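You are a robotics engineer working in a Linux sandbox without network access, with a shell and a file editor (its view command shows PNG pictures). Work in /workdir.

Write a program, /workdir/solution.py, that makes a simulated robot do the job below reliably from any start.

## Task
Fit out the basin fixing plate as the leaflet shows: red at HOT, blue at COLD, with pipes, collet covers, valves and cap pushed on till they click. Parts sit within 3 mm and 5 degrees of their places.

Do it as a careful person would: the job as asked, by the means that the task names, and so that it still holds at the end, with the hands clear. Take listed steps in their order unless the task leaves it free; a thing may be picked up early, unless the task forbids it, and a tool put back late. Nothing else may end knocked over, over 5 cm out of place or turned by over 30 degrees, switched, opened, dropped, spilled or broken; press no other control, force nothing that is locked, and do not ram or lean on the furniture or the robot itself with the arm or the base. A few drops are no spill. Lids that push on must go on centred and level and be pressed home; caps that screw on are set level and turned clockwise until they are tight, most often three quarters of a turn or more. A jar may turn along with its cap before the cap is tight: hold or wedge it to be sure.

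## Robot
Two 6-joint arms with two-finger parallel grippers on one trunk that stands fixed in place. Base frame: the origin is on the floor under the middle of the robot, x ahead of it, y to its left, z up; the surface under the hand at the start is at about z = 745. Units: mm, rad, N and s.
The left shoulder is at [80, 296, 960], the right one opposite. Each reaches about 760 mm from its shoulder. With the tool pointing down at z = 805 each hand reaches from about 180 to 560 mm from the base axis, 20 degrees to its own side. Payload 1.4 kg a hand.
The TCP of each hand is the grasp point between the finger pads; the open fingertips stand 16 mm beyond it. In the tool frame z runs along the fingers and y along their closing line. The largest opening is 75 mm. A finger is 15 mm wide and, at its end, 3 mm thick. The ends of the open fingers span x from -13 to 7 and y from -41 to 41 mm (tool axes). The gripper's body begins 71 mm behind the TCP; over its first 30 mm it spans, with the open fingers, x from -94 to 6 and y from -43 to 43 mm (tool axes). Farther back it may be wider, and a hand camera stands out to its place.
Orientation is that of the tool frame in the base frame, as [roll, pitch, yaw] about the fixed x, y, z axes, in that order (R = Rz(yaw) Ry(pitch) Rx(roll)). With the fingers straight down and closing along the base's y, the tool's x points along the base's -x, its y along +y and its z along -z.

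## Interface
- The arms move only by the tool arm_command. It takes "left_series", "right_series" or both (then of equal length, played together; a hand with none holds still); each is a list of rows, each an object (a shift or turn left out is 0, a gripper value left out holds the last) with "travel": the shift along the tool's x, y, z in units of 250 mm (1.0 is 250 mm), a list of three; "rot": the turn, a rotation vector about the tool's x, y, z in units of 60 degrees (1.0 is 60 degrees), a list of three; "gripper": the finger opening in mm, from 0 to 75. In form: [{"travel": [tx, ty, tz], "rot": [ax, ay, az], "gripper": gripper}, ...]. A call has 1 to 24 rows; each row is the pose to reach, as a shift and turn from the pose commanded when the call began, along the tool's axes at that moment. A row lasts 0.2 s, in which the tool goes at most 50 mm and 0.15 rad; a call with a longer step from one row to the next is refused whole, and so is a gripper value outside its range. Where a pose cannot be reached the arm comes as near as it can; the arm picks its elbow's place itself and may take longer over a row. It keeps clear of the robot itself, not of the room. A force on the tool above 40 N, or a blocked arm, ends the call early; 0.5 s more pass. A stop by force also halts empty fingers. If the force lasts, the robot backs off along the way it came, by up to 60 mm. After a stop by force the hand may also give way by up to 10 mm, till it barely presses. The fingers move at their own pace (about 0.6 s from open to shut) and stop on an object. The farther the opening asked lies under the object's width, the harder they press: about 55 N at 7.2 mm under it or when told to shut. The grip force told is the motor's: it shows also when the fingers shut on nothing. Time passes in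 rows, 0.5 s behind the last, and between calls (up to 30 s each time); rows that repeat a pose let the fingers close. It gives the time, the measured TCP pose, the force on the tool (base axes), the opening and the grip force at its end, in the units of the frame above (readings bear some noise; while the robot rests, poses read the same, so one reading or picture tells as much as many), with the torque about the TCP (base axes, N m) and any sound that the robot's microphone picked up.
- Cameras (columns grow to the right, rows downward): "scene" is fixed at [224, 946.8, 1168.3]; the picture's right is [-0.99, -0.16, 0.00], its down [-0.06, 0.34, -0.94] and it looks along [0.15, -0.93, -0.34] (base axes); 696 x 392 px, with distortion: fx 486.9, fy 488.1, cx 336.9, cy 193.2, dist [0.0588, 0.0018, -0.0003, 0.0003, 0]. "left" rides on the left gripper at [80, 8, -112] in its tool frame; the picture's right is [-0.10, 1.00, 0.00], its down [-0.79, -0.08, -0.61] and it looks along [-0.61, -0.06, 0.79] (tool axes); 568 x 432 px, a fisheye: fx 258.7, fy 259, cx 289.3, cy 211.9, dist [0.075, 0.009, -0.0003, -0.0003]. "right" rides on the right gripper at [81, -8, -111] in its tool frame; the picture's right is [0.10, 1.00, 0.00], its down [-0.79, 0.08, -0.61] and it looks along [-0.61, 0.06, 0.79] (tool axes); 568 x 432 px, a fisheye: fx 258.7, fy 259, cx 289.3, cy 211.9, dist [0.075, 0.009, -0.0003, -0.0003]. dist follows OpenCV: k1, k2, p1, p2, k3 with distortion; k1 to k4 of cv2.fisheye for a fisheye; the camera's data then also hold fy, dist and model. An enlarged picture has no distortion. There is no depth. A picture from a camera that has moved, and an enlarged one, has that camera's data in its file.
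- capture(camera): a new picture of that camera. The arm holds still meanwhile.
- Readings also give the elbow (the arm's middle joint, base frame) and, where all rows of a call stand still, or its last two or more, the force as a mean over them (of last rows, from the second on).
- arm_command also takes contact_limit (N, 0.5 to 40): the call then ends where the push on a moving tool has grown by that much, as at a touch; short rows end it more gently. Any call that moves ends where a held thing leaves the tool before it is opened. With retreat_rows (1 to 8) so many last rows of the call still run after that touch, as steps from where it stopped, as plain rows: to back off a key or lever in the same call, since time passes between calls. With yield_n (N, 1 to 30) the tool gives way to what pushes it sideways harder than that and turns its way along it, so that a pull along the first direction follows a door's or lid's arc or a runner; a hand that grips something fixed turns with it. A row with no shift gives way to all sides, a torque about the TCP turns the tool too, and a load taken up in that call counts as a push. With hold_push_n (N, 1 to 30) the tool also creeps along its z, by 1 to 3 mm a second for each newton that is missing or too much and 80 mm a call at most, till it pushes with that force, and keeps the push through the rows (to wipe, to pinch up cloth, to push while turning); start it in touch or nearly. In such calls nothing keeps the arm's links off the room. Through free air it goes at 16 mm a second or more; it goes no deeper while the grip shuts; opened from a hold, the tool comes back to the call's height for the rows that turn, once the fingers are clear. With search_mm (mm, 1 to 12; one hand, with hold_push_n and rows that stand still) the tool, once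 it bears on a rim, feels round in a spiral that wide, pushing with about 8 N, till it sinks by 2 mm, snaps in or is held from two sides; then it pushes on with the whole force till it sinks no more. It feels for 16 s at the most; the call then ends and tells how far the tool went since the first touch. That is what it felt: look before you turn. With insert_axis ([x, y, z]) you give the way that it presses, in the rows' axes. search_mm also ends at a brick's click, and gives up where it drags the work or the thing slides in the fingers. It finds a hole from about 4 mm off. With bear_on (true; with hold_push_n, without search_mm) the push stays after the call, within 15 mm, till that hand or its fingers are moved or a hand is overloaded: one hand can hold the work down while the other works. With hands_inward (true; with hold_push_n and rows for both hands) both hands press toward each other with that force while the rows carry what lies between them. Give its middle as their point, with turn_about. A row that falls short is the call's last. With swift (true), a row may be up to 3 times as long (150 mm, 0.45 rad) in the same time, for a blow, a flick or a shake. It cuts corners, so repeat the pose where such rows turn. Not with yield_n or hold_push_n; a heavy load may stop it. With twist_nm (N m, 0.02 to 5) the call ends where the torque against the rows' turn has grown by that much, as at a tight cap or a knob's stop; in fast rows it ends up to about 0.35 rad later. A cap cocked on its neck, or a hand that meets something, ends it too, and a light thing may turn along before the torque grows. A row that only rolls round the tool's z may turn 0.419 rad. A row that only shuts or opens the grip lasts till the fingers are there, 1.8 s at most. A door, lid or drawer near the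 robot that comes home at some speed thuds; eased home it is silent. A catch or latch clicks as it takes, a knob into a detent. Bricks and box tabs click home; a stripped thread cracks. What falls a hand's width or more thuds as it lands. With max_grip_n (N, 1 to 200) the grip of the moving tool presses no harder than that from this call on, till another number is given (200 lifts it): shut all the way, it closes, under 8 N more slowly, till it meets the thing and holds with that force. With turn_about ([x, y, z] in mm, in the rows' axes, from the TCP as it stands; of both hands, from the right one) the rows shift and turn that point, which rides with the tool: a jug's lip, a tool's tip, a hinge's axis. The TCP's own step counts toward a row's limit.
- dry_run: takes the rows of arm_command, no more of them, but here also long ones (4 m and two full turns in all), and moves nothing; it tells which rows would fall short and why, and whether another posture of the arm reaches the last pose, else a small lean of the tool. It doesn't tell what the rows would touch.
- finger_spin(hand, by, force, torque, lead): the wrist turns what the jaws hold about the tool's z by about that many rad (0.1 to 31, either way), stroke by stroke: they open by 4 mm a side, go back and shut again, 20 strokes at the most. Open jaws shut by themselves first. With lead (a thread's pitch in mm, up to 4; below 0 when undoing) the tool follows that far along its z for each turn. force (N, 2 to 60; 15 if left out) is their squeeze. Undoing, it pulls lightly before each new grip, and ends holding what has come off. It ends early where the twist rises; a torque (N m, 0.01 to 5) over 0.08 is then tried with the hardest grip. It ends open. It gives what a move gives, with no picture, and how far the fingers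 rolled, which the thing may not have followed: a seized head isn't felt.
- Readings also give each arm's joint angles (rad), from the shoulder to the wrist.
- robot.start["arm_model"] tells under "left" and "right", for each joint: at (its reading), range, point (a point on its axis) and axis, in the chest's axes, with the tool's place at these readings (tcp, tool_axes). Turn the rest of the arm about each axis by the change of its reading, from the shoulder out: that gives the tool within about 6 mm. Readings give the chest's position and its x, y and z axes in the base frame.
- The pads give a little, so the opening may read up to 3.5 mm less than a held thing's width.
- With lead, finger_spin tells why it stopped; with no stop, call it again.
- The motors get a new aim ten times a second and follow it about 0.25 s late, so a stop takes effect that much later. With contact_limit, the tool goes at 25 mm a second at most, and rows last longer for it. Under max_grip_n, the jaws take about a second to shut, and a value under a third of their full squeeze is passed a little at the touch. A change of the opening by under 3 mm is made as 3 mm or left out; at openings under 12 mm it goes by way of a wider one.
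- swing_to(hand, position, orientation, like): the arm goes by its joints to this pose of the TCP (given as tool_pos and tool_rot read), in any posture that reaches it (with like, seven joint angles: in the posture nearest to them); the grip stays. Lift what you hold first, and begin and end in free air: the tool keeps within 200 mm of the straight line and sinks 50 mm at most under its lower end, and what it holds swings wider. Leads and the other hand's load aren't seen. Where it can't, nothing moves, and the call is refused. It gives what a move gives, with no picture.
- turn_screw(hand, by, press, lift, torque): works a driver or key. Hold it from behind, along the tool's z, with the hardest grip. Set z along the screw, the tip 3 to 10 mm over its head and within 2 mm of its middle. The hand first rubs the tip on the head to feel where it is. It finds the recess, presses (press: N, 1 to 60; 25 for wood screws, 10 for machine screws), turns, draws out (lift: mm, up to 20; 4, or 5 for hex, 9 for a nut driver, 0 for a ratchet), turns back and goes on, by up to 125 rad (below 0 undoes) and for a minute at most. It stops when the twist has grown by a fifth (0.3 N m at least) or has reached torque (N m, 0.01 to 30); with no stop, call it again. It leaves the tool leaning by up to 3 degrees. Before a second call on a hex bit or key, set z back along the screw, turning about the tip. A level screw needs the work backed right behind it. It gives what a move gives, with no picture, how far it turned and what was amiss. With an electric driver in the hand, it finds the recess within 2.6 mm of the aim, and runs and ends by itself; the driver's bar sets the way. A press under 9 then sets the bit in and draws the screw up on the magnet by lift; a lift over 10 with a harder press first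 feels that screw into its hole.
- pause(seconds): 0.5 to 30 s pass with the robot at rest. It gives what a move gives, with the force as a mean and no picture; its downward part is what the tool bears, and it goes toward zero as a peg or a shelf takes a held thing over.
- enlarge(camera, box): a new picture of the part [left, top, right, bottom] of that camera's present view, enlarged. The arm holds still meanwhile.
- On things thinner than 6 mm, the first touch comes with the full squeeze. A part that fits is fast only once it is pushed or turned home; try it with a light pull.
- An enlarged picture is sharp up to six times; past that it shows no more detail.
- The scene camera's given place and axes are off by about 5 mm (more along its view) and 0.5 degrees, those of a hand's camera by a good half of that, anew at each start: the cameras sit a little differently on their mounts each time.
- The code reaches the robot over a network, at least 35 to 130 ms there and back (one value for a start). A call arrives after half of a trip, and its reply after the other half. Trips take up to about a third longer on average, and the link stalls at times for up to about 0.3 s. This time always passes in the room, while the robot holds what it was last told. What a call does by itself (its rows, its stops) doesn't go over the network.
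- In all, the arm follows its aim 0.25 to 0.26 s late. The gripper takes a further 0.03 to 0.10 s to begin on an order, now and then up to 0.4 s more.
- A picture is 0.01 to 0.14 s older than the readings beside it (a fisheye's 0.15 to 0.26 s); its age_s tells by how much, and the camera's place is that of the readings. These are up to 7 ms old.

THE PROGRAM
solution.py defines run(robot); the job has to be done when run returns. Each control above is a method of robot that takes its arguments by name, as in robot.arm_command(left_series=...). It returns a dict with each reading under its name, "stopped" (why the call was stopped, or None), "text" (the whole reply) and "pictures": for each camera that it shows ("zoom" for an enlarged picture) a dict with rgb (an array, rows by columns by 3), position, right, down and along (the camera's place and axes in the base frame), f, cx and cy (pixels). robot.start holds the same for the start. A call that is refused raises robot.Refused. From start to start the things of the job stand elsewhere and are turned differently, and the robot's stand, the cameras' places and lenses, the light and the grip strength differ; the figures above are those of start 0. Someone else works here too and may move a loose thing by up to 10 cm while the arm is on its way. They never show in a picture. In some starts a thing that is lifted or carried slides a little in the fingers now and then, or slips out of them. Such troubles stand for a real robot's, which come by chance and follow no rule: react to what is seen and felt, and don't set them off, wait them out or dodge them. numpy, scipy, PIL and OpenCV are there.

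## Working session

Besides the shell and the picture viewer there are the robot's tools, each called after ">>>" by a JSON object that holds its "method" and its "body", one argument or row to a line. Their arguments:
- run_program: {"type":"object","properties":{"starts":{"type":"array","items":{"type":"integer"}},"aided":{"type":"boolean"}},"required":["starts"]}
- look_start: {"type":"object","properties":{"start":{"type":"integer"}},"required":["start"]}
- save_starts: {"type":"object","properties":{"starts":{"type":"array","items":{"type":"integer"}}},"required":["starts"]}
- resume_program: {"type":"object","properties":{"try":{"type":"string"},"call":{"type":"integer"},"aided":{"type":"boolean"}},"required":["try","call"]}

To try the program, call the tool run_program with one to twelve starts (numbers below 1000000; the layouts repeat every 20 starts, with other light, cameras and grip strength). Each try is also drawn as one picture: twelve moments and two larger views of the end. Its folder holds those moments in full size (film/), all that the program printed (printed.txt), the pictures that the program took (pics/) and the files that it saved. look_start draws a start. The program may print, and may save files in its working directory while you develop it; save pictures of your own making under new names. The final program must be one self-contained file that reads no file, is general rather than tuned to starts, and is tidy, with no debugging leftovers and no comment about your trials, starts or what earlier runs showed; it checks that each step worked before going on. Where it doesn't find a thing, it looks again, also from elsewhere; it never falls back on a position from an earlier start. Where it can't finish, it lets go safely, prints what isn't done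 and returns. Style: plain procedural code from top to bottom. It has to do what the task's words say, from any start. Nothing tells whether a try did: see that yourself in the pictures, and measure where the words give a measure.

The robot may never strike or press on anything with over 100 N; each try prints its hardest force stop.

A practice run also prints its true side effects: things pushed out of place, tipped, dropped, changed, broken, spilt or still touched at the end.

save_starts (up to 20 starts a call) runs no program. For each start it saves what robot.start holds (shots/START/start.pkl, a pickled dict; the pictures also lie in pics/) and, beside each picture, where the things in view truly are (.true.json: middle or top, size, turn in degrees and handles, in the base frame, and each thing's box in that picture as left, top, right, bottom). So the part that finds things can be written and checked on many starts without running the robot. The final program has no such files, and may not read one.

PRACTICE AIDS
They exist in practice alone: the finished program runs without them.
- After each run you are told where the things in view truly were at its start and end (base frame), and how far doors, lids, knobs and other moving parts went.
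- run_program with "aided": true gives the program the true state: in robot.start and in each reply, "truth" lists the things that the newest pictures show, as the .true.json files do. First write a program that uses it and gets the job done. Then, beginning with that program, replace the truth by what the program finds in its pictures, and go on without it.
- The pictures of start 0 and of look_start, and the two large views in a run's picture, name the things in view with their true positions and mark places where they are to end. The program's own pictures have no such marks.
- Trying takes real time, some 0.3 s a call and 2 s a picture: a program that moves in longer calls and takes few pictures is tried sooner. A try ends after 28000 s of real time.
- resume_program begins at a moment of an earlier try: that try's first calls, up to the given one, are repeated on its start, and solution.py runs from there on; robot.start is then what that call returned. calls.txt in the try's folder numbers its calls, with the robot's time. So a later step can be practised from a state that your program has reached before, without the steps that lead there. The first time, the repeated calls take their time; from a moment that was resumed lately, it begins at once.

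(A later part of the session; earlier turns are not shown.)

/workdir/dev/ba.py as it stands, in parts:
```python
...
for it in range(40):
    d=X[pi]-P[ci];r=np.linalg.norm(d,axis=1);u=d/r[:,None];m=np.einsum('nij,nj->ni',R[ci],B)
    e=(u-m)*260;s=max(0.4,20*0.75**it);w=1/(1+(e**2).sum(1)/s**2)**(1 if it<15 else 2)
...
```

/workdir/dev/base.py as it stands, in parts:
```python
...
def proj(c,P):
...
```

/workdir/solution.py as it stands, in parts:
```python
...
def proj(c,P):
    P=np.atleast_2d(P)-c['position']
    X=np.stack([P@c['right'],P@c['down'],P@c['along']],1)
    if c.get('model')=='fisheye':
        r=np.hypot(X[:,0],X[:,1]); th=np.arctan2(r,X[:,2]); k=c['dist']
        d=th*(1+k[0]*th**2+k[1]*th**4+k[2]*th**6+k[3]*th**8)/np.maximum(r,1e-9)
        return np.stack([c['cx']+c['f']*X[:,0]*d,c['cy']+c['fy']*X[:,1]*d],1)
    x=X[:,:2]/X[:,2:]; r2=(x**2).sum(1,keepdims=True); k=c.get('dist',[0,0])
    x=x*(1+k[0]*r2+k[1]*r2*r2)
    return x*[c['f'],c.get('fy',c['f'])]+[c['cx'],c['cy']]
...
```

>>> {"method": "run_program", "body": {
  "starts": [4,15,8],
  "aided": true
}}

```text
start 4: the program ran to its end; ended at 12 s after 27 calls; force stops 0; side effects: none; picture: runs/007_start4/film.png
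truly, at the start (base frame, mm): chrome pipe rose middle [504.0, 352.0, 763.0], turned -163.0 degrees; chrome pipe rose middle [327.0, 28.0, 751.0], turned 166.0 degrees; moisture board patch middle [640.0, 310.0, 779.0], turned -90.0 degrees; waste pipe collar middle [449.0, -181.0, 762.0], turned 122.0 degrees; hot tail pipe middle [530.0, 210.0, 807.0], turned -90.0 degrees; hot collet cover middle [474.0, -298.0, 762.0], turned 141.0 degrees; hot stop valve middle [420.0, 263.0, 769.0], turned -134.0 degrees; cold tail pipe middle [645.0, -170.0, 807.0], turned -90.0 degrees; cold collet cover middle [336.0, 113.0, 750.0], turned 170.0 degrees; cold stop valve middle [534.0, -315.0, 788.0], turned -90.0 degrees; waste tail pipe middle [670.0, -281.0, 773.0], turned -80.0 degrees; waste test cap middle [615.0, -351.0, 767.0], turned -50.0 degrees; basin tails board middle [560.0, 20.0, 762.0], turned -90.0 degrees; basin fixing plate middle [580.0, 20.0, 798.0], turned -90.0 degrees
truly, at the end (base frame, mm): chrome pipe rose middle [504.0, 352.0, 763.0], turned -163.0 degrees; chrome pipe rose middle [327.0, 28.0, 751.0], turned 166.0 degrees; moisture board patch middle [640.0, 310.0, 779.0], turned -90.0 degrees; waste pipe collar middle [449.0, -181.0, 762.0], turned 122.0 degrees; hot tail pipe middle [530.0, 210.0, 807.0], turned -90.0 degrees; hot collet cover middle [474.0, -298.0, 762.0], turned 141.0 degrees; hot stop valve middle [420.0, 263.0, 769.0], turned -134.0 degrees; cold tail pipe middle [645.0, -170.0, 807.0], turned -90.0 degrees; cold collet cover middle [336.0, 113.0, 750.0], turned 170.0 degrees; cold stop valve middle [534.0, -315.0, 788.0], turned -90.0 degrees; waste tail pipe middle [670.0, -281.0, 773.0], turned -80.0 degrees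; waste test cap middle [615.0, -351.0, 767.0], turned -50.0 degrees
[{'name': 'chrome pipe rose', 'centre': [504.0, 352.0, 763.0], 'size': [50.0, 50.0, 12.0], 'yaw': -163.0, 'tilt': 0, 'foot_top_z': [757.0, 769.0]}, {'name': 'chrome pipe rose', 'centre': [327.0, 28.0, 751.0], 'size': [50.0, 50.0, 12.0], 'yaw': 166.0, 'tilt': 0, 'foot_top_z': [745.0, 757.0]}, {'name'

start 15: the program ran to its end; ended at 12 s after 27 calls; force stops 0; side effects: none; picture: runs/007_start15/film.png
truly, at the start (base frame, mm): chrome pipe rose middle [514.0, 220.0, 763.0], turned -138.0 degrees; chrome pipe rose middle [345.0, -94.0, 757.0], turned 172.0 degrees; moisture board patch middle [590.0, 260.0, 779.0], turned -90.0 degrees; waste pipe collar middle [496.0, -449.0, 762.0], turned -91.0 degrees; hot tail pipe middle [480.0, 160.0, 807.0], turned -90.0 degrees; hot collet cover middle [300.0, -277.0, 750.0], turned -115.0 degrees; hot stop valve middle [321.0, 250.0, 759.0], turned 163.0 degrees; cold tail pipe middle [595.0, -220.0, 807.0], turned -90.0 degrees; cold collet cover middle [341.0, 200.0, 750.0], turned -87.0 degrees; cold stop valve middle [484.0, -365.0, 788.0], turned -90.0 degrees; waste tail pipe middle [580.0, -295.0, 802.0], turned -90.0 degrees; waste test cap middle [609.0, -406.0, 767.0], turned -123.0 degrees; basin tails board middle [510.0, -30.0, 762.0], turned -90.0 degrees; basin fixing plate middle [530.0, -30.0, 798.0], turned -90.0 degrees
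truly, at the end (base frame, mm): chrome pipe rose middle [514.0, 220.0, 763.0], turned -138.0 degrees; chrome pipe rose middle [345.0, -94.0, 757.0], turned 172.0 degrees; moisture board patch middle [590.0, 260.0, 779.0], turned -90.0 degrees; waste pipe collar middle [496.0, -449.0, 762.0], turned -91.0 degrees; hot tail pipe middle [480.0, 160.0, 807.0], turned -90.0 degrees; hot collet cover middle [300.0, -277.0, 750.0], turned -115.0 degrees; hot stop valve middle [321.0, 250.0, 759.0], turned 163.0 degrees; cold tail pipe middle [595.0, -220.0, 807.0], turned -90.0 degrees; cold collet cover middle [341.0, 200.0, 750.0], turned -87.0 degrees; cold stop valve middle [484.0, -365.0, 788.0], turned -90.0 degrees; waste tail pipe middle [580.0, -295.0, 802.0], turned -90.0 degrees; waste test cap middle [609.0, -406.0, 767.0], turned -123.0 degrees
[{'name': 'chrome pipe rose', 'centre': [514.0, 220.0, 763.0], 'size': [50.0, 50.0, 12.0], 'yaw': -138.0, 'tilt': 0, 'foot_top_z': [757.0, 769.0]}, {'name': 'chrome pipe rose', 'centre': [345.0, -94.0, 757.0], 'size': [50.0, 50.0, 12.0], 'yaw': 172.0, 'tilt': 14, 'foot_top_z': [744.0, 770.0]}, {'nam

start 8: the program ran to its end; ended at 11 s after 27 calls; force stops 0; side effects: none; picture: runs/007_start8/film.png
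truly, at the start (base frame, mm): chrome pipe rose middle [470.0, 503.0, 763.0], turned -56.0 degrees; chrome pipe rose middle [355.0, -46.0, 758.0], turned 96.0 degrees; moisture board patch middle [590.0, 410.0, 779.0], turned -90.0 degrees; waste pipe collar middle [467.0, -286.0, 762.0], turned 92.0 degrees; hot tail pipe middle [480.0, 310.0, 807.0], turned -90.0 degrees; hot collet cover middle [432.0, -112.0, 762.0], turned 121.0 degrees; hot stop valve middle [403.0, 365.0, 771.0], turned 28.0 degrees; cold tail pipe middle [595.0, -70.0, 807.0], turned -90.0 degrees; cold collet cover middle [281.0, 183.0, 750.0], turned 167.0 degrees; cold stop valve middle [484.0, -215.0, 788.0], turned -90.0 degrees; waste tail pipe middle [550.0, -195.0, 773.0], turned -153.0 degrees; waste test cap middle [573.0, -300.0, 767.0], turned -150.0 degrees; basin fixing plate middle [530.0, 120.0, 798.0], turned -90.0 degrees; basin tails board middle [510.0, 120.0, 762.0], turned -90.0 degrees
truly, at the end (base frame, mm): chrome pipe rose middle [470.0, 503.0, 763.0], turned -56.0 degrees; chrome pipe rose middle [355.0, -46.0, 758.0], turned 96.0 degrees; moisture board patch middle [590.0, 410.0, 779.0], turned -90.0 degrees; waste pipe collar middle [467.0, -286.0, 762.0], turned 92.0 degrees; hot tail pipe middle [480.0, 310.0, 807.0], turned -90.0 degrees; hot collet cover middle [432.0, -112.0, 762.0], turned 121.0 degrees; hot stop valve middle [403.0, 365.0, 771.0], turned 28.0 degrees; cold tail pipe middle [595.0, -70.0, 807.0], turned -90.0 degrees; cold collet cover middle [281.0, 183.0, 750.0], turned 167.0 degrees; cold stop valve middle [484.0, -215.0, 788.0], turned -90.0 degrees; waste tail pipe middle [550.0, -195.0, 773.0], turned -153.0 degrees; waste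 test cap middle [573.0, -300.0, 767.0], turned -150.0 degrees
[{'name': 'chrome pipe rose', 'centre': [470.0, 503.0, 763.0], 'size': [50.0, 50.0, 12.0], 'yaw': -56.0, 'tilt': 0, 'foot_top_z': [757.0, 769.0]}, {'name': 'chrome pipe rose', 'centre': [355.0, -46.0, 758.0], 'size': [50.0, 50.0, 12.0], 'yaw': 96.0, 'tilt': 18, 'foot_top_z': [744.0, 773.0]}, {'name'
```

```bash
cd /workdir; cat > dev/ortho.py <<'EOF'
import sys,glob,json,pickle,numpy as np,cv2
sys.path.insert(0,'dev')
from base import proj
def load(f):
    c=json.load(open(f[:-4]+'.json'));c={k:(np.array(v) if isinstance(v,list) else v) for k,v in c.items()};c['rgb']=cv2.imread(f)[...,::-1].copy();return c
def plane(cs,O,U,V,ur,vr,s):
    u,v=np.meshgrid(np.arange(ur[0],ur[1],1/s),np.arange(vr[1],vr[0],-1/s))
    P=np.array(O)+u[...,None]*np.array(U)+v[...,None]*np.array(V);out=np.zeros(u.shape+(3,),np.uint8)
    for c in cs:
        uv=proj(c,P.reshape(-1,3)).reshape(u.shape+(2,)).astype(np.float32);h,w=c['rgb'].shape[:2]
        m=(uv[...,0]>0)&(uv[...,0]<w-1)&(uv[...,1]>0)&(uv[...,1]<h-1)
        out[m]=cv2.remap(c['rgb'],uv,None,cv2.INTER_CUBIC)[m]
    out=np.ascontiguousarray((255*(out[...,::-1]/255.)**0.75).astype(np.uint8))
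    for a in range(int(np.ceil(ur[0]/10))*10,int(ur[1]),10):
        x=int(round((a-ur[0])*s))
        if a%20==0: cv2.putText(out,str(a),(x-10,12),0,.35,(0,255,255))
        for b in range(int(np.ceil(vr[0]/10))*10,int(vr[1]),10):
            y=int(round((vr[1]-b)*s));cv2.circle(out,(x,y),1 if (a%50 or b%50) else 2,(0,255,0) ,-1)
            if b%20==0: cv2.putText(out,str(b),(2,y+4),0,.35,(0,255,255))
    return out
if __name__=='__main__':
    cs=[load(f) for f in sorted(glob.glob('runs/007_start15/pics/*.png')) if 'scene' in f]+[load(f) for f in sorted(glob.glob('runs/007_start15/pics/*zoom.png'))]
    cv2.imwrite('/tmp/m.png',plane(cs,[530,-30,769],[0,-1,0],[1,0,0],(-150,150),(-90,90),4))
EOF
python3 dev/ortho.py; P=runs/007_start4/pics; ls $P/*zoom.png | wc -l; python3 - <<'EOF'
import glob,cv2,numpy as np
fs=sorted(glob.glob('/workdir/runs/007_start4/pics/*zoom.png'))
fs2=sorted(glob.glob('/workdir/runs/007_start8/pics/*zoom.png'))
ims=[cv2.imread(fs[i])[45:345,198:498] for i in (0,4,6,7,9,10,11,12)]+[cv2.imread(fs2[i])[45:345,198:498] for i in (1,4,6,7,9,10,11,12)]
cv2.imwrite('/tmp/m2.png',np.vstack([np.hstack(ims[i:i+4]) for i in range(0,16,4)]))
EOF
```

```text
23
```

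View /tmp/m.png

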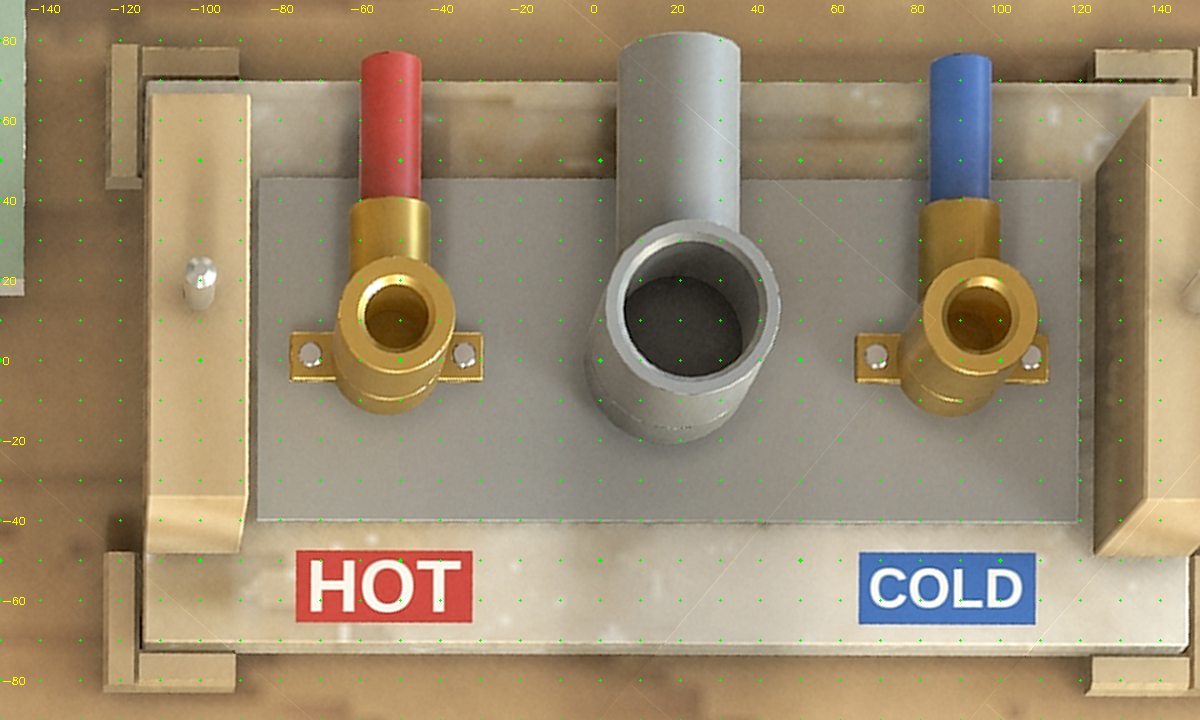

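View /tmp/m2.png

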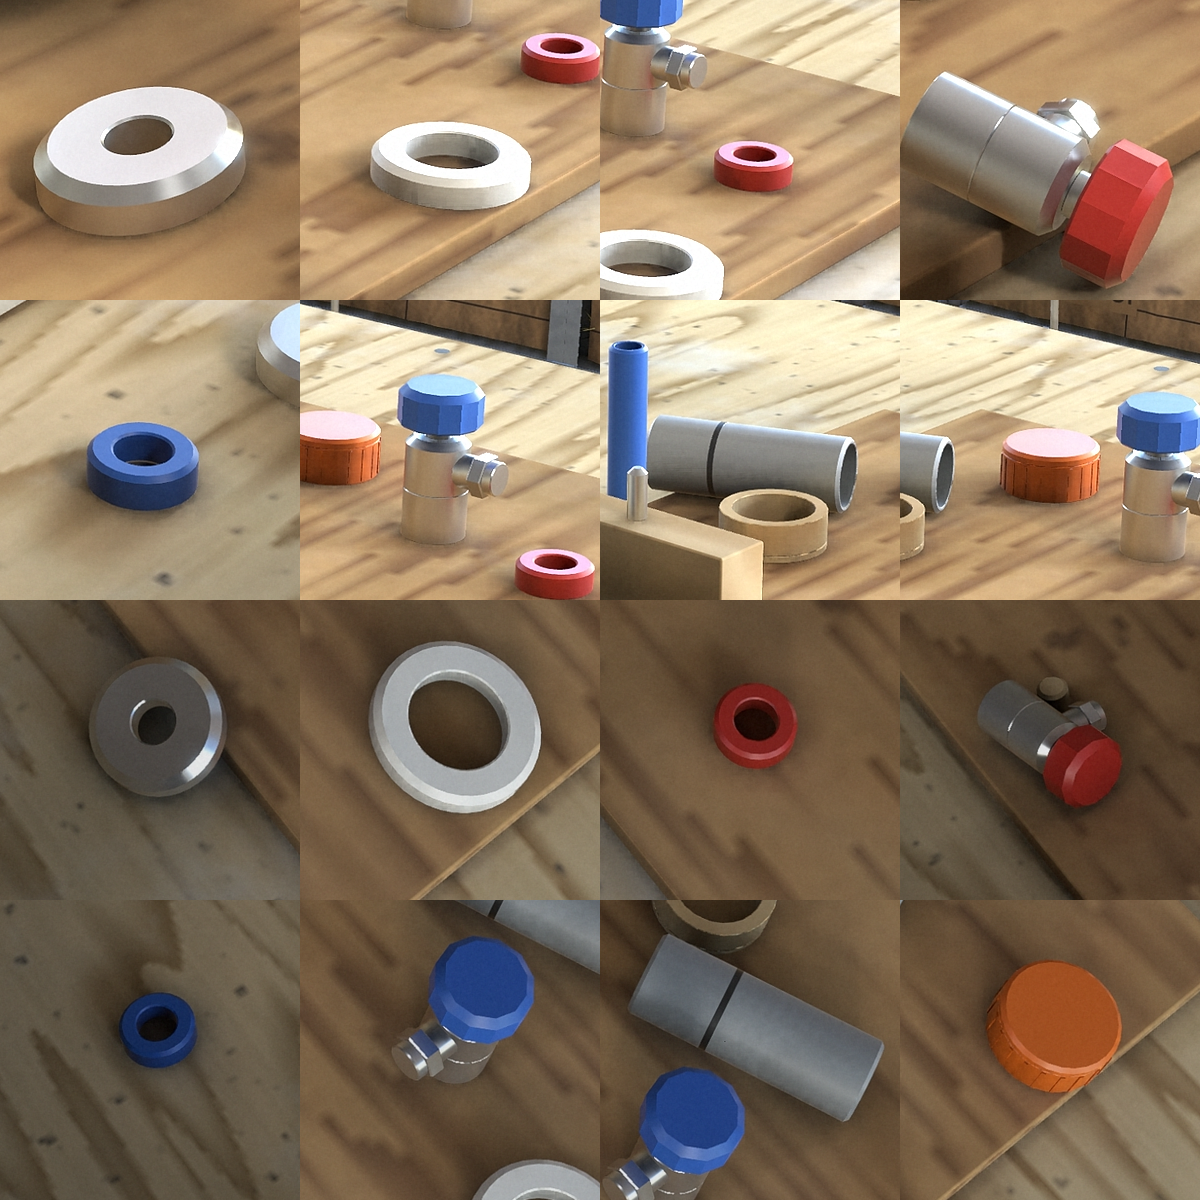

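```bash
cd /workdir; mkdir -p dev/src
cat > dev/src/00_head.py <<'EOF'
"""Fit out the basin fixing plate as the leaflet shows."""
import cv2
import numpy as np
from scipy.spatial import ConvexHull
from scipy.spatial.transform import Rotation

X, Y, Z = np.eye(3)
EOF
cat > dev/src/10_poses.py <<'EOF'


# ---------------------------------------------------------------- poses (4 x 4 matrices, mm)

def unit(v):
    return v / np.maximum(np.linalg.norm(v, axis=-1, keepdims=True), 1e-12)


def spin(vector):
    """Rotation matrix of a rotation vector."""
    return cv2.Rodrigues(np.asarray(vector, float))[0]


def spin_of(matrix):
    return Rotation.from_matrix(matrix).as_rotvec()


def pose(at=(0, 0, 0), axes=np.eye(3)):
    T = np.eye(4)
    T[:3, :3], T[:3, 3] = axes, at
    return T


def turn(axis, degrees):
    return pose(axes=spin(np.radians(degrees) * np.asarray(axis, float)))


def inverse(T):
    return pose(-T[:3, :3].T @ T[:3, 3], T[:3, :3].T)


def apply(T, points):
    return np.asarray(points, float) @ T[:3, :3].T + T[:3, 3]


def shifted(T, shift):
    return pose(shift) @ T


def nudged(T, step, about):
    """T turned by step[:3] about a point and shifted by step[3:], in the base frame."""
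    return pose(about + step[3:], spin(step[:3])) @ pose(-about) @ T


def between(A, B, share):
    return pose(A[:3, 3] + share * (B[:3, 3] - A[:3, 3]),
                A[:3, :3] @ spin(share * spin_of(A[:3, :3].T @ B[:3, :3])))


def angle(a, b):
    """Angle between two directions, in degrees."""
    return np.degrees(np.arccos(np.clip(unit(a) @ unit(b), -1, 1)))


def apart(A, B):
    """Distance (mm) and turn (degrees) between two poses."""
    return (np.linalg.norm(A[:3, 3] - B[:3, 3]),
            np.degrees(np.linalg.norm(spin_of(A[:3, :3].T @ B[:3, :3]))))


def heading(v):
    return np.degrees(np.arctan2(v[1], v[0]))


def aligned(a, b):
    """The least rotation that takes direction a to direction b."""
    axis = np.cross(a, b)
    if np.linalg.norm(axis) < 1e-9:
        axis = np.cross(a, X if abs(unit(a)[0]) < 0.9 else Y)
    return spin(unit(axis) * np.radians(angle(a, b)))


def cross_matrix(v):
    o = np.zeros(len(v))
    return np.stack([o, -v[:, 2], v[:, 1], v[:, 2], o, -v[:, 0], -v[:, 1], v[:, 0], o], 1).reshape(-1, 3, 3)
EOF
cat > dev/src/20_mesh.py <<'EOF'


# ---------------------------------------------------------------- shapes made of convex pieces

def mesh(grid, colour, solid=True, lines=False):
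    """A piece from rings of corners (ring, side, xyz), listed from the bottom up and anticlockwise.

    It keeps its edges, each with the normals of its two faces, and its convex hull.
    The first and the last ring only close the outline. With lines, every ring is a drawn line.
    """
    after = np.roll(grid, -1, 1)
    normal = unit(np.cross(after[1:] - grid[:-1], grid[1:] - after[:-1]))
    rings = [grid[1:-1], after[1:-1], normal[:-1], normal[1:]]
    ribs = [grid[:-1], grid[1:], np.roll(normal, 1, 1), normal]
    start, end, left, right = (np.concatenate([a.reshape(-1, 3), b.reshape(-1, 3)]) for a, b in zip(rings, ribs))
    sharp = (left * right).sum(1) < 0.92
    sharp[:rings[0].size // 3] |= lines
    keep = sharp | ((left * right).sum(1) < 0.99999) & (not lines)
    piece = dict(start=start[keep], end=end[keep], left=left[keep], right=right[keep], sharp=sharp[keep],
                 colour=colour, hull=None)
    if solid:
        stride = 3 if grid.shape[1] == 48 else 1
        corners = grid[:, ::stride].reshape(-1, 3)
        hull = ConvexHull(corners)
        planes = hull.equations[np.unique(hull.equations.round(3) + 0.0, axis=0, return_index=True)[1]]
        corners = corners[hull.vertices]
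        middle = (corners.min(0) + corners.max(0)) / 2
        piece["hull"] = dict(planes=planes, corners=corners, middle=middle, colour=colour,
                             radius=np.linalg.norm(corners - middle, axis=1).max())
    return piece


def lathe(profile, colour, place=np.eye(4), sides=48, **kind):
    """A turned piece; the profile lists (radius, height) from the bottom's inside round to the top's."""
    r, z = np.array(profile, float).T[:, :, None]
    a = np.arange(sides) * 2 * np.pi / sides
    return mesh(apply(place, np.stack([r * np.cos(a), r * np.sin(a), z + 0 * a], 2)), colour, **kind)


def rod(radius, low, high, colour, place=np.eye(4), sides=48):
    return lathe([(0, low), (radius, low), (radius, high), (0, high)], colour, place, sides)


def tube(bore, radius, low, high, colour, place=np.eye(4), foot=0.0, shoulder=0.0):
    """A tube with a chamfer of the given size at its foot and at its shoulder."""
    lower = [(radius - foot, low), (radius, low + foot)] if foot else [(radius, low)]
    upper = [(radius, high - shoulder), (radius - shoulder, high)] if shoulder else [(radius, high)]
    return lathe([(bore, low + 1), (bore, low)] + lower + upper + [(bore, high), (bore, high - 1)], colour, place)


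def band(radius, heights, place=np.eye(4)):
    """Lines drawn round a cylinder."""
    return lathe([(radius, z) for z in [heights[0] - 1, *heights, heights[-1] + 1]], None, place, solid=False, lines=True)


def hole(radius, low, high, place):
    return lathe([(radius + 1, high), (radius, high), (radius, low), (radius + 1, low)], None, place, solid=False)


def slabs(levels, colour):
    """A piece with rectangular sections (z, x from, x to, y from, y to), listed from the bottom up."""
    rings = np.array([[(x0, y0, z), (x1, y0, z), (x1, y1, z), (x0, y1, z)] for z, x0, x1, y0, y1 in levels], float)
    ends = rings[[0, -1]].mean(1, keepdims=True).repeat(4, 1)
    return mesh(np.concatenate([ends[:1], rings, ends[1:]]), colour)


def box(xs, ys, zs, colour):
    return slabs([(z, *sorted(xs), *sorted(ys)) for z in zs], colour)


def shape(pieces, spacing=1.5):
    """Joins pieces and spreads sample points along their edges."""
    start, end, left, right, sharp = (np.concatenate([p[key] for p in pieces])
                                      for key in ("start", "end", "left", "right", "sharp"))
    colour = np.concatenate([[p["colour"] or ""] * len(p["sharp"]) for p in pieces])
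    length = np.linalg.norm(end - start, axis=1)
    count = np.ceil(length / np.maximum(spacing, length / 60) - 1e-6).astype(int)
    edge = np.repeat(np.arange(len(count)), count)
    share = (np.arange(len(edge)) - (np.cumsum(count) - count)[edge] + 0.5) / count[edge]
    hulls = [p["hull"] for p in pieces if p["hull"]]
    corners = np.concatenate([h["corners"] for h in hulls])
    middle = (corners.min(0) + corners.max(0)) / 2
    return dict(points=start[edge] + share[:, None] * (end - start)[edge], along=unit(end - start)[edge],
                left=left[edge], right=right[edge], sharp=sharp[edge], colour=colour[edge], edge=edge, share=share,
                hulls=hulls, corners=corners, middle=middle, radius=np.linalg.norm(corners - middle, axis=1).max())


def hidden(points, eye, things):
    """Which points a thing (shape, pose) hides from the eye."""
    result = np.zeros(len(points), bool)
    for body, T in things:
        back = inverse(T)
        start = apply(back, points)
        ray = apply(back, eye) - start
        for hull in body["hulls"]:
            offset = hull["middle"] - start
            share = np.clip((offset * ray).sum(1) / (ray * ray).sum(1), 0, 1)
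            near = np.flatnonzero(~result & (np.linalg.norm(offset - share[:, None] * ray, axis=1) < hull["radius"]))
            if len(near):
                height = start[near] @ hull["planes"][:, :3].T + hull["planes"][:, 3] + 0.15
                rate = ray[near] @ hull["planes"][:, :3].T + 1e-9
                meet = -height / rate
                result[near] = np.where(rate < 0, meet, 0).max(1).clip(0) < np.where(rate > 0, meet, 1).min(1).clip(None, 1)
    return result


def clearance(points, things, enough=30.0):
    """For each point, about how far it is from the nearest thing (negative inside one)."""
    result = np.full(len(points), float(enough))
    middle = points.mean(0)
    spread = np.linalg.norm(points - middle, axis=1).max() + enough
    for body, T in things:
        if np.linalg.norm(apply(T, body["middle"]) - middle) > spread + body["radius"]:
            continue
        local = apply(inverse(T), points)
        for hull in body["hulls"]:
            near = np.flatnonzero(((local - hull["middle"]) ** 2).sum(1) < (hull["radius"] + enough) ** 2)
            if len(near):
                gap = (local[near] @ hull["planes"][:, :3].T + hull["planes"][:, 3]).max(1)
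                result[near] = np.minimum(result[near], gap)
    return result
EOF
cat > dev/src/40_fit.py <<'EOF'


# ---------------------------------------------------------------- fitting shapes to pictures

def make_view(picture, T):
    """A picture with its lens and the camera's pose (columns: right, down, along)."""
    lab = cv2.cvtColor(picture["rgb"].astype(np.float32) / 255, cv2.COLOR_RGB2Lab)
    gain = 50 / max(np.median(lab[..., 0]), 20)
    return dict(T=T, rgb=picture["rgb"], lab=cv2.GaussianBlur(lab * np.float32([gain, 1.5 * gain, 1.5 * gain]), (0, 0), 0.8),
                focal=np.array([picture["f"], picture.get("fy", picture["f"])]),
                centre=np.array([picture["cx"], picture["cy"]]),
                fisheye=np.array(picture["dist"][:4]) if picture.get("model") == "fisheye" else None)


def camera_pose(picture):
    axes = np.stack([picture["right"], picture["down"], picture["along"]], 1)
    return pose(picture["position"], Rotation.from_matrix(axes).as_matrix())


def project(view, points):
    local = apply(inverse(view["T"]), np.atleast_2d(points))
    if view["fisheye"] is None:
        return view["centre"] + view["focal"] * local[:, :2] / np.maximum(local[:, 2:], 1.0)
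    theta = np.arctan2(np.linalg.norm(local[:, :2], axis=1), local[:, 2])
    bent = theta * np.polyval([*view["fisheye"][::-1], 1], theta ** 2)
    return view["centre"] + view["focal"] * unit(local[:, :2]) * bent[:, None]


def sight(view, pixels):
    """Directions of pixels in the camera's own axes."""
    flat = (np.atleast_2d(pixels) - view["centre"]) / view["focal"]
    if view["fisheye"] is None:
        return unit(np.c_[flat, np.ones(len(flat))])
    theta = bent = np.linalg.norm(flat, axis=1)
    for _ in range(10):
        theta = bent / np.polyval([*view["fisheye"][::-1], 1], theta ** 2)
    return np.c_[unit(flat) * np.sin(theta)[:, None], np.cos(theta)]


def in_picture(view, pixels, border=3):
    height, width = view["rgb"].shape[:2]
    return (pixels > border).all(1) & (pixels < (width - 1 - border, height - 1 - border)).all(1)


def sample(image, pixels):
    flat = pixels.reshape(len(pixels), -1, 2).astype(np.float32)
    values = cv2.remap(image, flat, None, cv2.INTER_LINEAR, borderMode=cv2.BORDER_REPLICATE)
    return values.reshape(pixels.shape[:-1] + image.shape[2:])


def visible_edges(view, body, T, others=(), most=600):
    """Indices of the shape's edge samples that the view shows."""
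    ray = apply(inverse(T), view["T"][:3, 3]) - body["points"]
    left, right = (body["left"] * ray).sum(1) > 0, (body["right"] * ray).sum(1) > 0
    index = np.flatnonzero((left != right) | body["sharp"] & left)
    index = index[in_picture(view, project(view, apply(T, body["points"][index])))] if len(index) else index
    index = index[::1 + len(index) // (2 * most)]
    return index[~hidden(apply(T, body["points"][index]), view["T"][:3, 3], [(body, T), *others, *view.get("hand", ())])]


def edge_lines(view, points, along):
    """Pixels of edge samples, the edges' normals there and how far (px a mm) a shift moves them across."""
    pixels = project(view, points)
    slope = np.stack([project(view, points + 0.1 * axis) - pixels for axis in (X, Y, Z)], 2) / 0.1
    normal = unit(np.einsum("nij,nj->ni", slope, along))[:, ::-1] * (1, -1)
    return pixels, normal, np.einsum("ni,nij->nj", normal, slope)


def edge_profiles(view, pixels, normal, reach):
    """Offsets (px) across each edge, and how much like that edge the picture is there (0 to 1)."""
    offsets = np.arange(-reach - 1, reach + 2)
    line = pixels[:, None] + offsets[:, None] * normal[:, None]
    side = 1.5 * normal[:, None, ::-1] * (1, -1)
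    before, middle, after = (sample(view["lab"], line + k * side) for k in (-1, 0, 1))
    mean = (before + middle + after) / 3
    across = np.linalg.norm(mean[:, 2:] - mean[:, :-2], axis=2) / 2
    lengthwise = np.linalg.norm(after - before, axis=2)[:, 1:-1] / 3
    return offsets[1:-1], np.maximum(across - 0.7 * lengthwise, 0)


def edge_offsets(view, pixels, normal, blur):
    """For each sample the offset (px) to the picture's edges within about blur px, and its weight."""
    offsets, strength = edge_profiles(view, pixels, normal, int(2.5 * blur.max()) + 2)
    before, here, after = strength[:, :-2], strength[:, 1:-1], strength[:, 2:]
    peak = (here > before) & (here >= after)
    place = offsets[1:-1] + peak * 0.5 * (before - after) / np.minimum(before - 2 * here + after, -1e-6)
    vote = peak * here ** 2 / (here ** 2 + 4) * np.sqrt(here.clip(0, 9)) * np.exp(-0.5 * (place / blur[:, None]) ** 2)
    total = vote.sum(1) + 1e-9
    return (vote * place).sum(1) / total, total / (total + 0.5)
EOF
cat > dev/lib.py <<'EOF'
import glob,json,pickle,sys,os
import numpy as np, cv2
np.set_printoptions(precision=2,suppress=True,linewidth=200)
for _f in sorted(glob.glob('/workdir/dev/src/*.py')): exec(compile(open(_f).read(),_f,'exec'))
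def loadpic(f):
    c=json.load(open(f[:-4]+'.json'));c={k:(np.array(v) if isinstance(v,list) else v) for k,v in c.items()};c['rgb']=cv2.imread(f)[...,::-1].copy();return c
def overlay(view,things,scale=1,others=(),col=(0,255,0),im=None):
    if im is None:
        im=cv2.resize(view['rgb'][...,::-1],None,fx=scale,fy=scale,interpolation=cv2.INTER_CUBIC)
        im=(255*(im/255.)**0.8).astype(np.uint8)
    for k,(b,T) in enumerate(things):
        i=visible_edges(view,b,T,[t for j,t in enumerate(things) if j!=k]+list(others),most=3000)
        if len(i):
            for u,v in (project(view,apply(T,b['points'][i]))+.5)*scale-.5:
                im[int(round(v)),int(round(u))]=col
    return im
def montage(ims,cols,out='/tmp/m.png',size=None):
    if size: ims=[cv2.resize(i,(size,int(size*i.shape[0]/i.shape[1])),interpolation=cv2.INTER_AREA) for i in ims]
    h=max(i.shape[0] for i in ims);w=max(i.shape[1] for i in ims);M=np.zeros(((len(ims)+cols-1)//cols*h,cols*w,3),np.uint8)
    for k,i in enumerate(ims): M[k//cols*h:k//cols*h+i.shape[0],k%cols*w:k%cols*w+i.shape[1]]=i
    cv2.imwrite(out,M)
EOF
cat > dev/dims1.py <<'EOF'
from lib import *
D0=dict(bx0=-48,bx1=48,by0=106,by1=130,bz=65,piny=118,pinx=0,pinr=3.5,sx=0,sy=70,br=14,bb=9.5,bt=52,bm=28,wr=21,wb=18,wt=55,wm=26,stx0=-40,stx1=44,sty=102,stz=14,lx0=-65,lx1=-47,ly0=48,ly1=92,pz=12,
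 hz=30,hx=70,wz=34,wx=74,pax=60,pay=290,paz=16,ph=70,phr=10,pwr=19,ppr=4.5,cup=13,cupz=20)
def build(d):
    g=type('o',(),d);P=[box((-70,70),(-130,130),(0,g.pz),'w'),box((g.stx0,g.stx1),(-g.sty,g.sty),(g.pz,g.stz),'g'),box((-160,120),(-440,440),(-12,0),'w')]
    P+=[tube(g.wb,g.wr,g.stz,g.wt,'g',pose((g.sx,0,0))),band(g.wr,[g.wm],pose((g.sx,0,0))),rod(15,18,g.wx,'g',pose((0,0,g.wz))@turn(Y,90))]
    for s in(1,-1):
        S=pose((g.sx,s*g.sy,0))
        P+=[box((g.bx0,g.bx1),(s*g.by0,s*g.by1),(g.pz,g.bz),'w'),lathe([(0,g.bz),(g.pinr,g.bz),(g.pinr,80.5),(1.2,83),(0,83)],'c',pose((g.pinx,s*g.piny,0))),
            tube(g.bb,g.br,g.stz,g.bt,'b',S),band(g.br,[g.bm],S),box((g.lx0,g.lx1),(s*g.ly0,s*g.ly1),(g.pz-1,g.pz+.1),'r'),rod(7.5,38,g.hx,'r',pose((0,s*g.sy,g.hz))@turn(Y,90)),rod(10,12,38,'r',pose((0,s*g.sy,g.hz))@turn(Y,90))]
    A=pose((g.pax,g.pay,g.paz))
    P+=[box((g.pax-45,g.pax+45),(g.pay-130,g.pay+130),(g.paz,g.paz+12),'g')]+[hole(r,0,12,A@pose((0,y,0))) for r,y in((g.pwr,0),(g.phr,g.ph),(g.phr,-g.ph),(g.ppr,g.piny),(g.ppr,-g.piny))]
    for x,y in((-50,190),(65,-190)): P+=[rod(7.5,3,98,'r',pose((x,y,0))),rod(g.cup,0,g.cupz,'w',pose((x,y,0)))]
    return P
def pts(P,S):
    a,b=(np.concatenate([p[k] for p in P]) for k in('start','end'));return a[S['edge']]+S['share'][:,None]*(b-a)[S['edge']]
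if __name__=='__main__':
  sets=[]
  for s in(4,8,15):
    T=pickle.load(open(f'runs/007_start{s}/truth.pkl','rb'));c=[t for t in T if t['name']=='basin fixing plate'][0]['centre']
    vs=[make_view(p,camera_pose(p)) for p in map(loadpic,sorted(glob.glob(f'runs/007_start{s}/pics/*zoom.png')))]
    sets.append([pose((c[0],c[1],757)),vs])
  S=shape(build(D0))
  for st in sets:
    best=0;tot=0
    for v in st[1]:
        i=visible_edges(v,S,st[0])
        if len(i)<50: continue
        px,n,_=edge_lines(v,apply(st[0],S['points'][i]),S['along'][i]);gx,gy=[cv2.GaussianBlur(cv2.Sobel(v['lab'],-1,*o),(0,0),1.5) for o in((1,0),(0,1))]
        g=np.stack(np.meshgrid(np.arange(-70,71,2),np.arange(-70,71,2)),-1).reshape(-1,2);q=px[:,None]+g
        e=np.linalg.norm(sample(gx,q)*n[:,None,:1]+sample(gy,q)*n[:,None,1:],axis=2);tot=tot+(e/(e+15)).sum(0)
    b=g[np.argmax(tot)]/v['focal'];print(b*57.3)
    for v in st[1]: v['T']=v['T']@pose(axes=spin([b[1],-b[0],0]))
  d=dict(D0);keys=list(d)
  for it,bl in enumerate([3,3,3,2,2,2,1.5,1.5,1,1,1,.7,.7,.5,.5,.4,.4,.4]):
    P=build(d);S=shape(P);dP=np.stack([(pts(build({**d,k:d[k]+.01}),S)-S['points'])/.01 for k in keys],2)
    n=len(keys)+18;H=np.zeros((n,n));gr=np.zeros(n)
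    for j,(T,vs) in enumerate(sets):
        for v in vs:
            i=visible_edges(v,S,T,most=2000)
            if len(i)<5: continue
            W=apply(T,S['points'][i]);px,nr,G=edge_lines(v,W,S['along'][i]@T[:3,:3].T);sc=np.linalg.norm(G,axis=1)
            off,w=edge_offsets(v,px,nr,np.maximum(bl*sc,1));J=np.zeros((len(i),n));J[:,:len(keys)]=np.einsum('ni,nik->nk',G@T[:3,:3],dP[i])*(it>1)
            J[:,len(keys)+6*j:len(keys)+6*j+6]=np.c_[np.cross(W-T[:3,3],G),G];H+=J.T@(w[:,None]*J);gr+=J.T@(w*off)
    x=np.linalg.solve(H+np.eye(n)*1,gr)
    for k,e in zip(keys,x): d[k]+=e
    for j,st in enumerate(sets): st[0]=nudged(st[0],x[len(keys)+6*j:][:6],st[0][:3,3])
  print({k:round(float(v),1) for k,v in d.items()})
  pickle.dump([s[0] for s in sets],open('/tmp/sets.pkl','wb'))
  cams=[]
  for s,(T,vs) in zip((4,8,15),sets):
    c=[t for t in pickle.load(open(f'runs/007_start{s}/truth.pkl','rb')) if t['name']=='basin fixing plate'][0]['centre'];cams.append(pose((c[0],c[1],757))@inverse(T)@vs[0]['T'])
  pickle.dump(cams,open('dev/scenecams.pkl','wb'))
  montage([overlay(sets[a][1][b],[(S,sets[a][0])]) for a,b in((0,18),(0,19),(1,14),(1,18),(2,2),(0,5))],2)
EOF
time PYTHONPATH=dev python3 dev/dims1.py
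```

```text
Traceback (most recent call last):
  File "/workdir/dev/dims1.py", line 1, in <module>
    from lib import *
  File "/workdir/dev/lib.py", line 2, in <module>
    import numpy as np, cv2
ModuleNotFoundError: No module named 'cv2'

real	0m0.154s
user	0m0.197s
sys	0m0.008s
```

View /tmp/m.png

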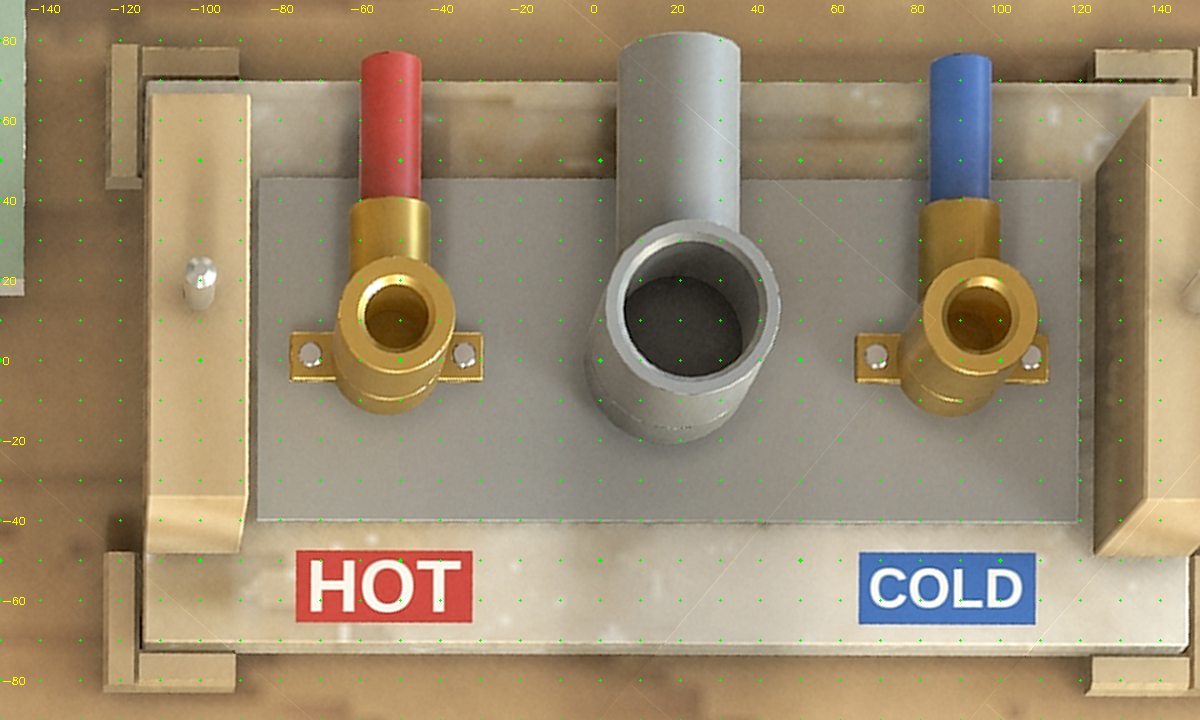

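```bash
cd /workdir; rm -f /tmp/m.png; time python3 dev/dims1.py
```

```text
[-0.07  0.22]
[ 0.04 -0.36]
[ 0.67 -0.54]
{'bx0': -47.7, 'bx1': 47.8, 'by0': 106.5, 'by1': 129.6, 'bz': 64.1, 'piny': 118.1, 'pinx': 0.2, 'pinr': 3.6, 'sx': 0.1, 'sy': 70.1, 'br': 13.9, 'bb': 9.4, 'bt': 50.1, 'bm': 27.3, 'wr': 20.9, 'wb': 17.8, 'wt': 56.2, 'wm': 27.4, 'stx0': -39.7, 'stx1': 45.0, 'sty': 104.2, 'stz': 14.1, 'lx0': -64.9, 'lx1': -46.9, 'ly0': 48.1, 'ly1': 92.0, 'pz': 12.2, 'hz': 24.2, 'hx': 69.7, 'wz': 30.3, 'wx': 69.6, 'pax': 59.9, 'pay': 290.2, 'paz': 16.8, 'ph': 70.0, 'phr': 9.9, 'pwr': 18.4, 'ppr': 4.3, 'cup': 13.3, 'cupz': 22.2}
real	0m28.187s
user	0m37.509s
sys	0m2.117s
```

View /tmp/m.png

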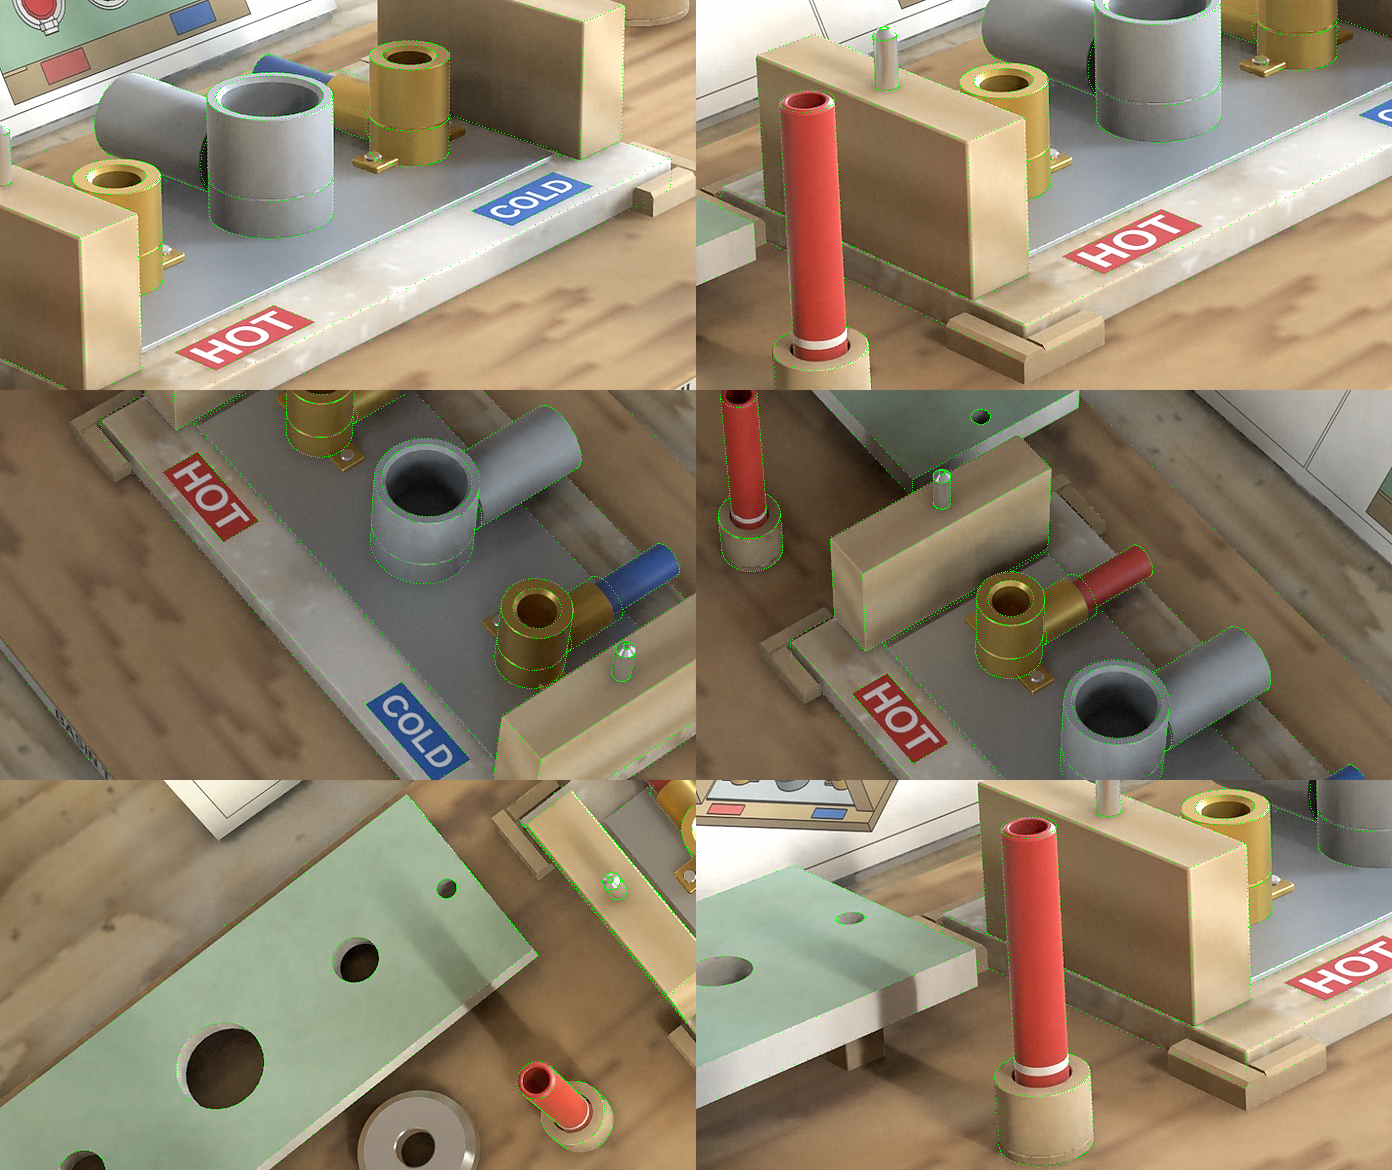

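```bash
cd /workdir
cat > dev/dims2.py <<'EOF'
from lib import *
cams=pickle.load(open('dev/scenecams.pkl','rb'))
V={s:[make_view(p,T) for p in map(loadpic,sorted(glob.glob(f'runs/007_start{s}/pics/*zoom.png')))] for s,T in zip((4,8,15),cams)}
def plane(vs,O,U,W,ur,vr,s,step=5):
    u,v=np.meshgrid(np.arange(ur[0],ur[1],1/s),np.arange(vr[1],vr[0],-1/s))
    P=np.array(O)+u[...,None]*np.array(U)+v[...,None]*np.array(W)
    c=min(vs,key=lambda c:np.linalg.norm(project(c,P.reshape(-1,3).mean(0))-[348,195]))
    out=cv2.remap(c['rgb'],project(c,P.reshape(-1,3)).reshape(u.shape+(2,)).astype(np.float32),None,cv2.INTER_CUBIC)
    out=np.ascontiguousarray((255*(out[...,::-1]/255.)**0.75).astype(np.uint8))
    for a in range(int(np.ceil(ur[0]/step))*step,int(ur[1]),step):
        x=int(round((a-ur[0])*s))
        if a%10==0: cv2.putText(out,str(a),(x-8,12),0,.35,(0,255,255))
        for b in range(int(np.ceil(vr[0]/step))*step,int(vr[1]),step):
            y=int(round((vr[1]-b)*s));cv2.circle(out,(x,y),1 if (a%10 or b%10) else 2,(0,255,0) ,-1)
            if b%10==0: cv2.putText(out,str(b),(2,y+4),0,.35,(0,255,255))
    return out
def side(s,O,ur=(-40,40),vr=(-8,72)):
    d=np.array(O)-V[s][0]['T'][:3,3];U=unit(np.cross(d,Z));return plane(V[s],O,U,Z,ur,vr,5.5)
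if __name__=='__main__':
  montage([side(4,(534,-315,757)),plane(V[15],(321,250,759),-Y,X,(-40,40),(-40,40),5.5),plane(V[8],(550,-195,773),-Y,X,(-50,50),(-50,50),4.4),
  plane(V[15],(530,-30,757+50),-Y,X,(30,110),(-40,40),5.5),plane(V[15],(580,-295,757+20),-Y,X,(-40,40),(-40,40),5.5),side(4,(459,290,757))],3)
EOF
rm -f /tmp/m.png; python3 dev/dims2.py
```

```text
(no output)
```

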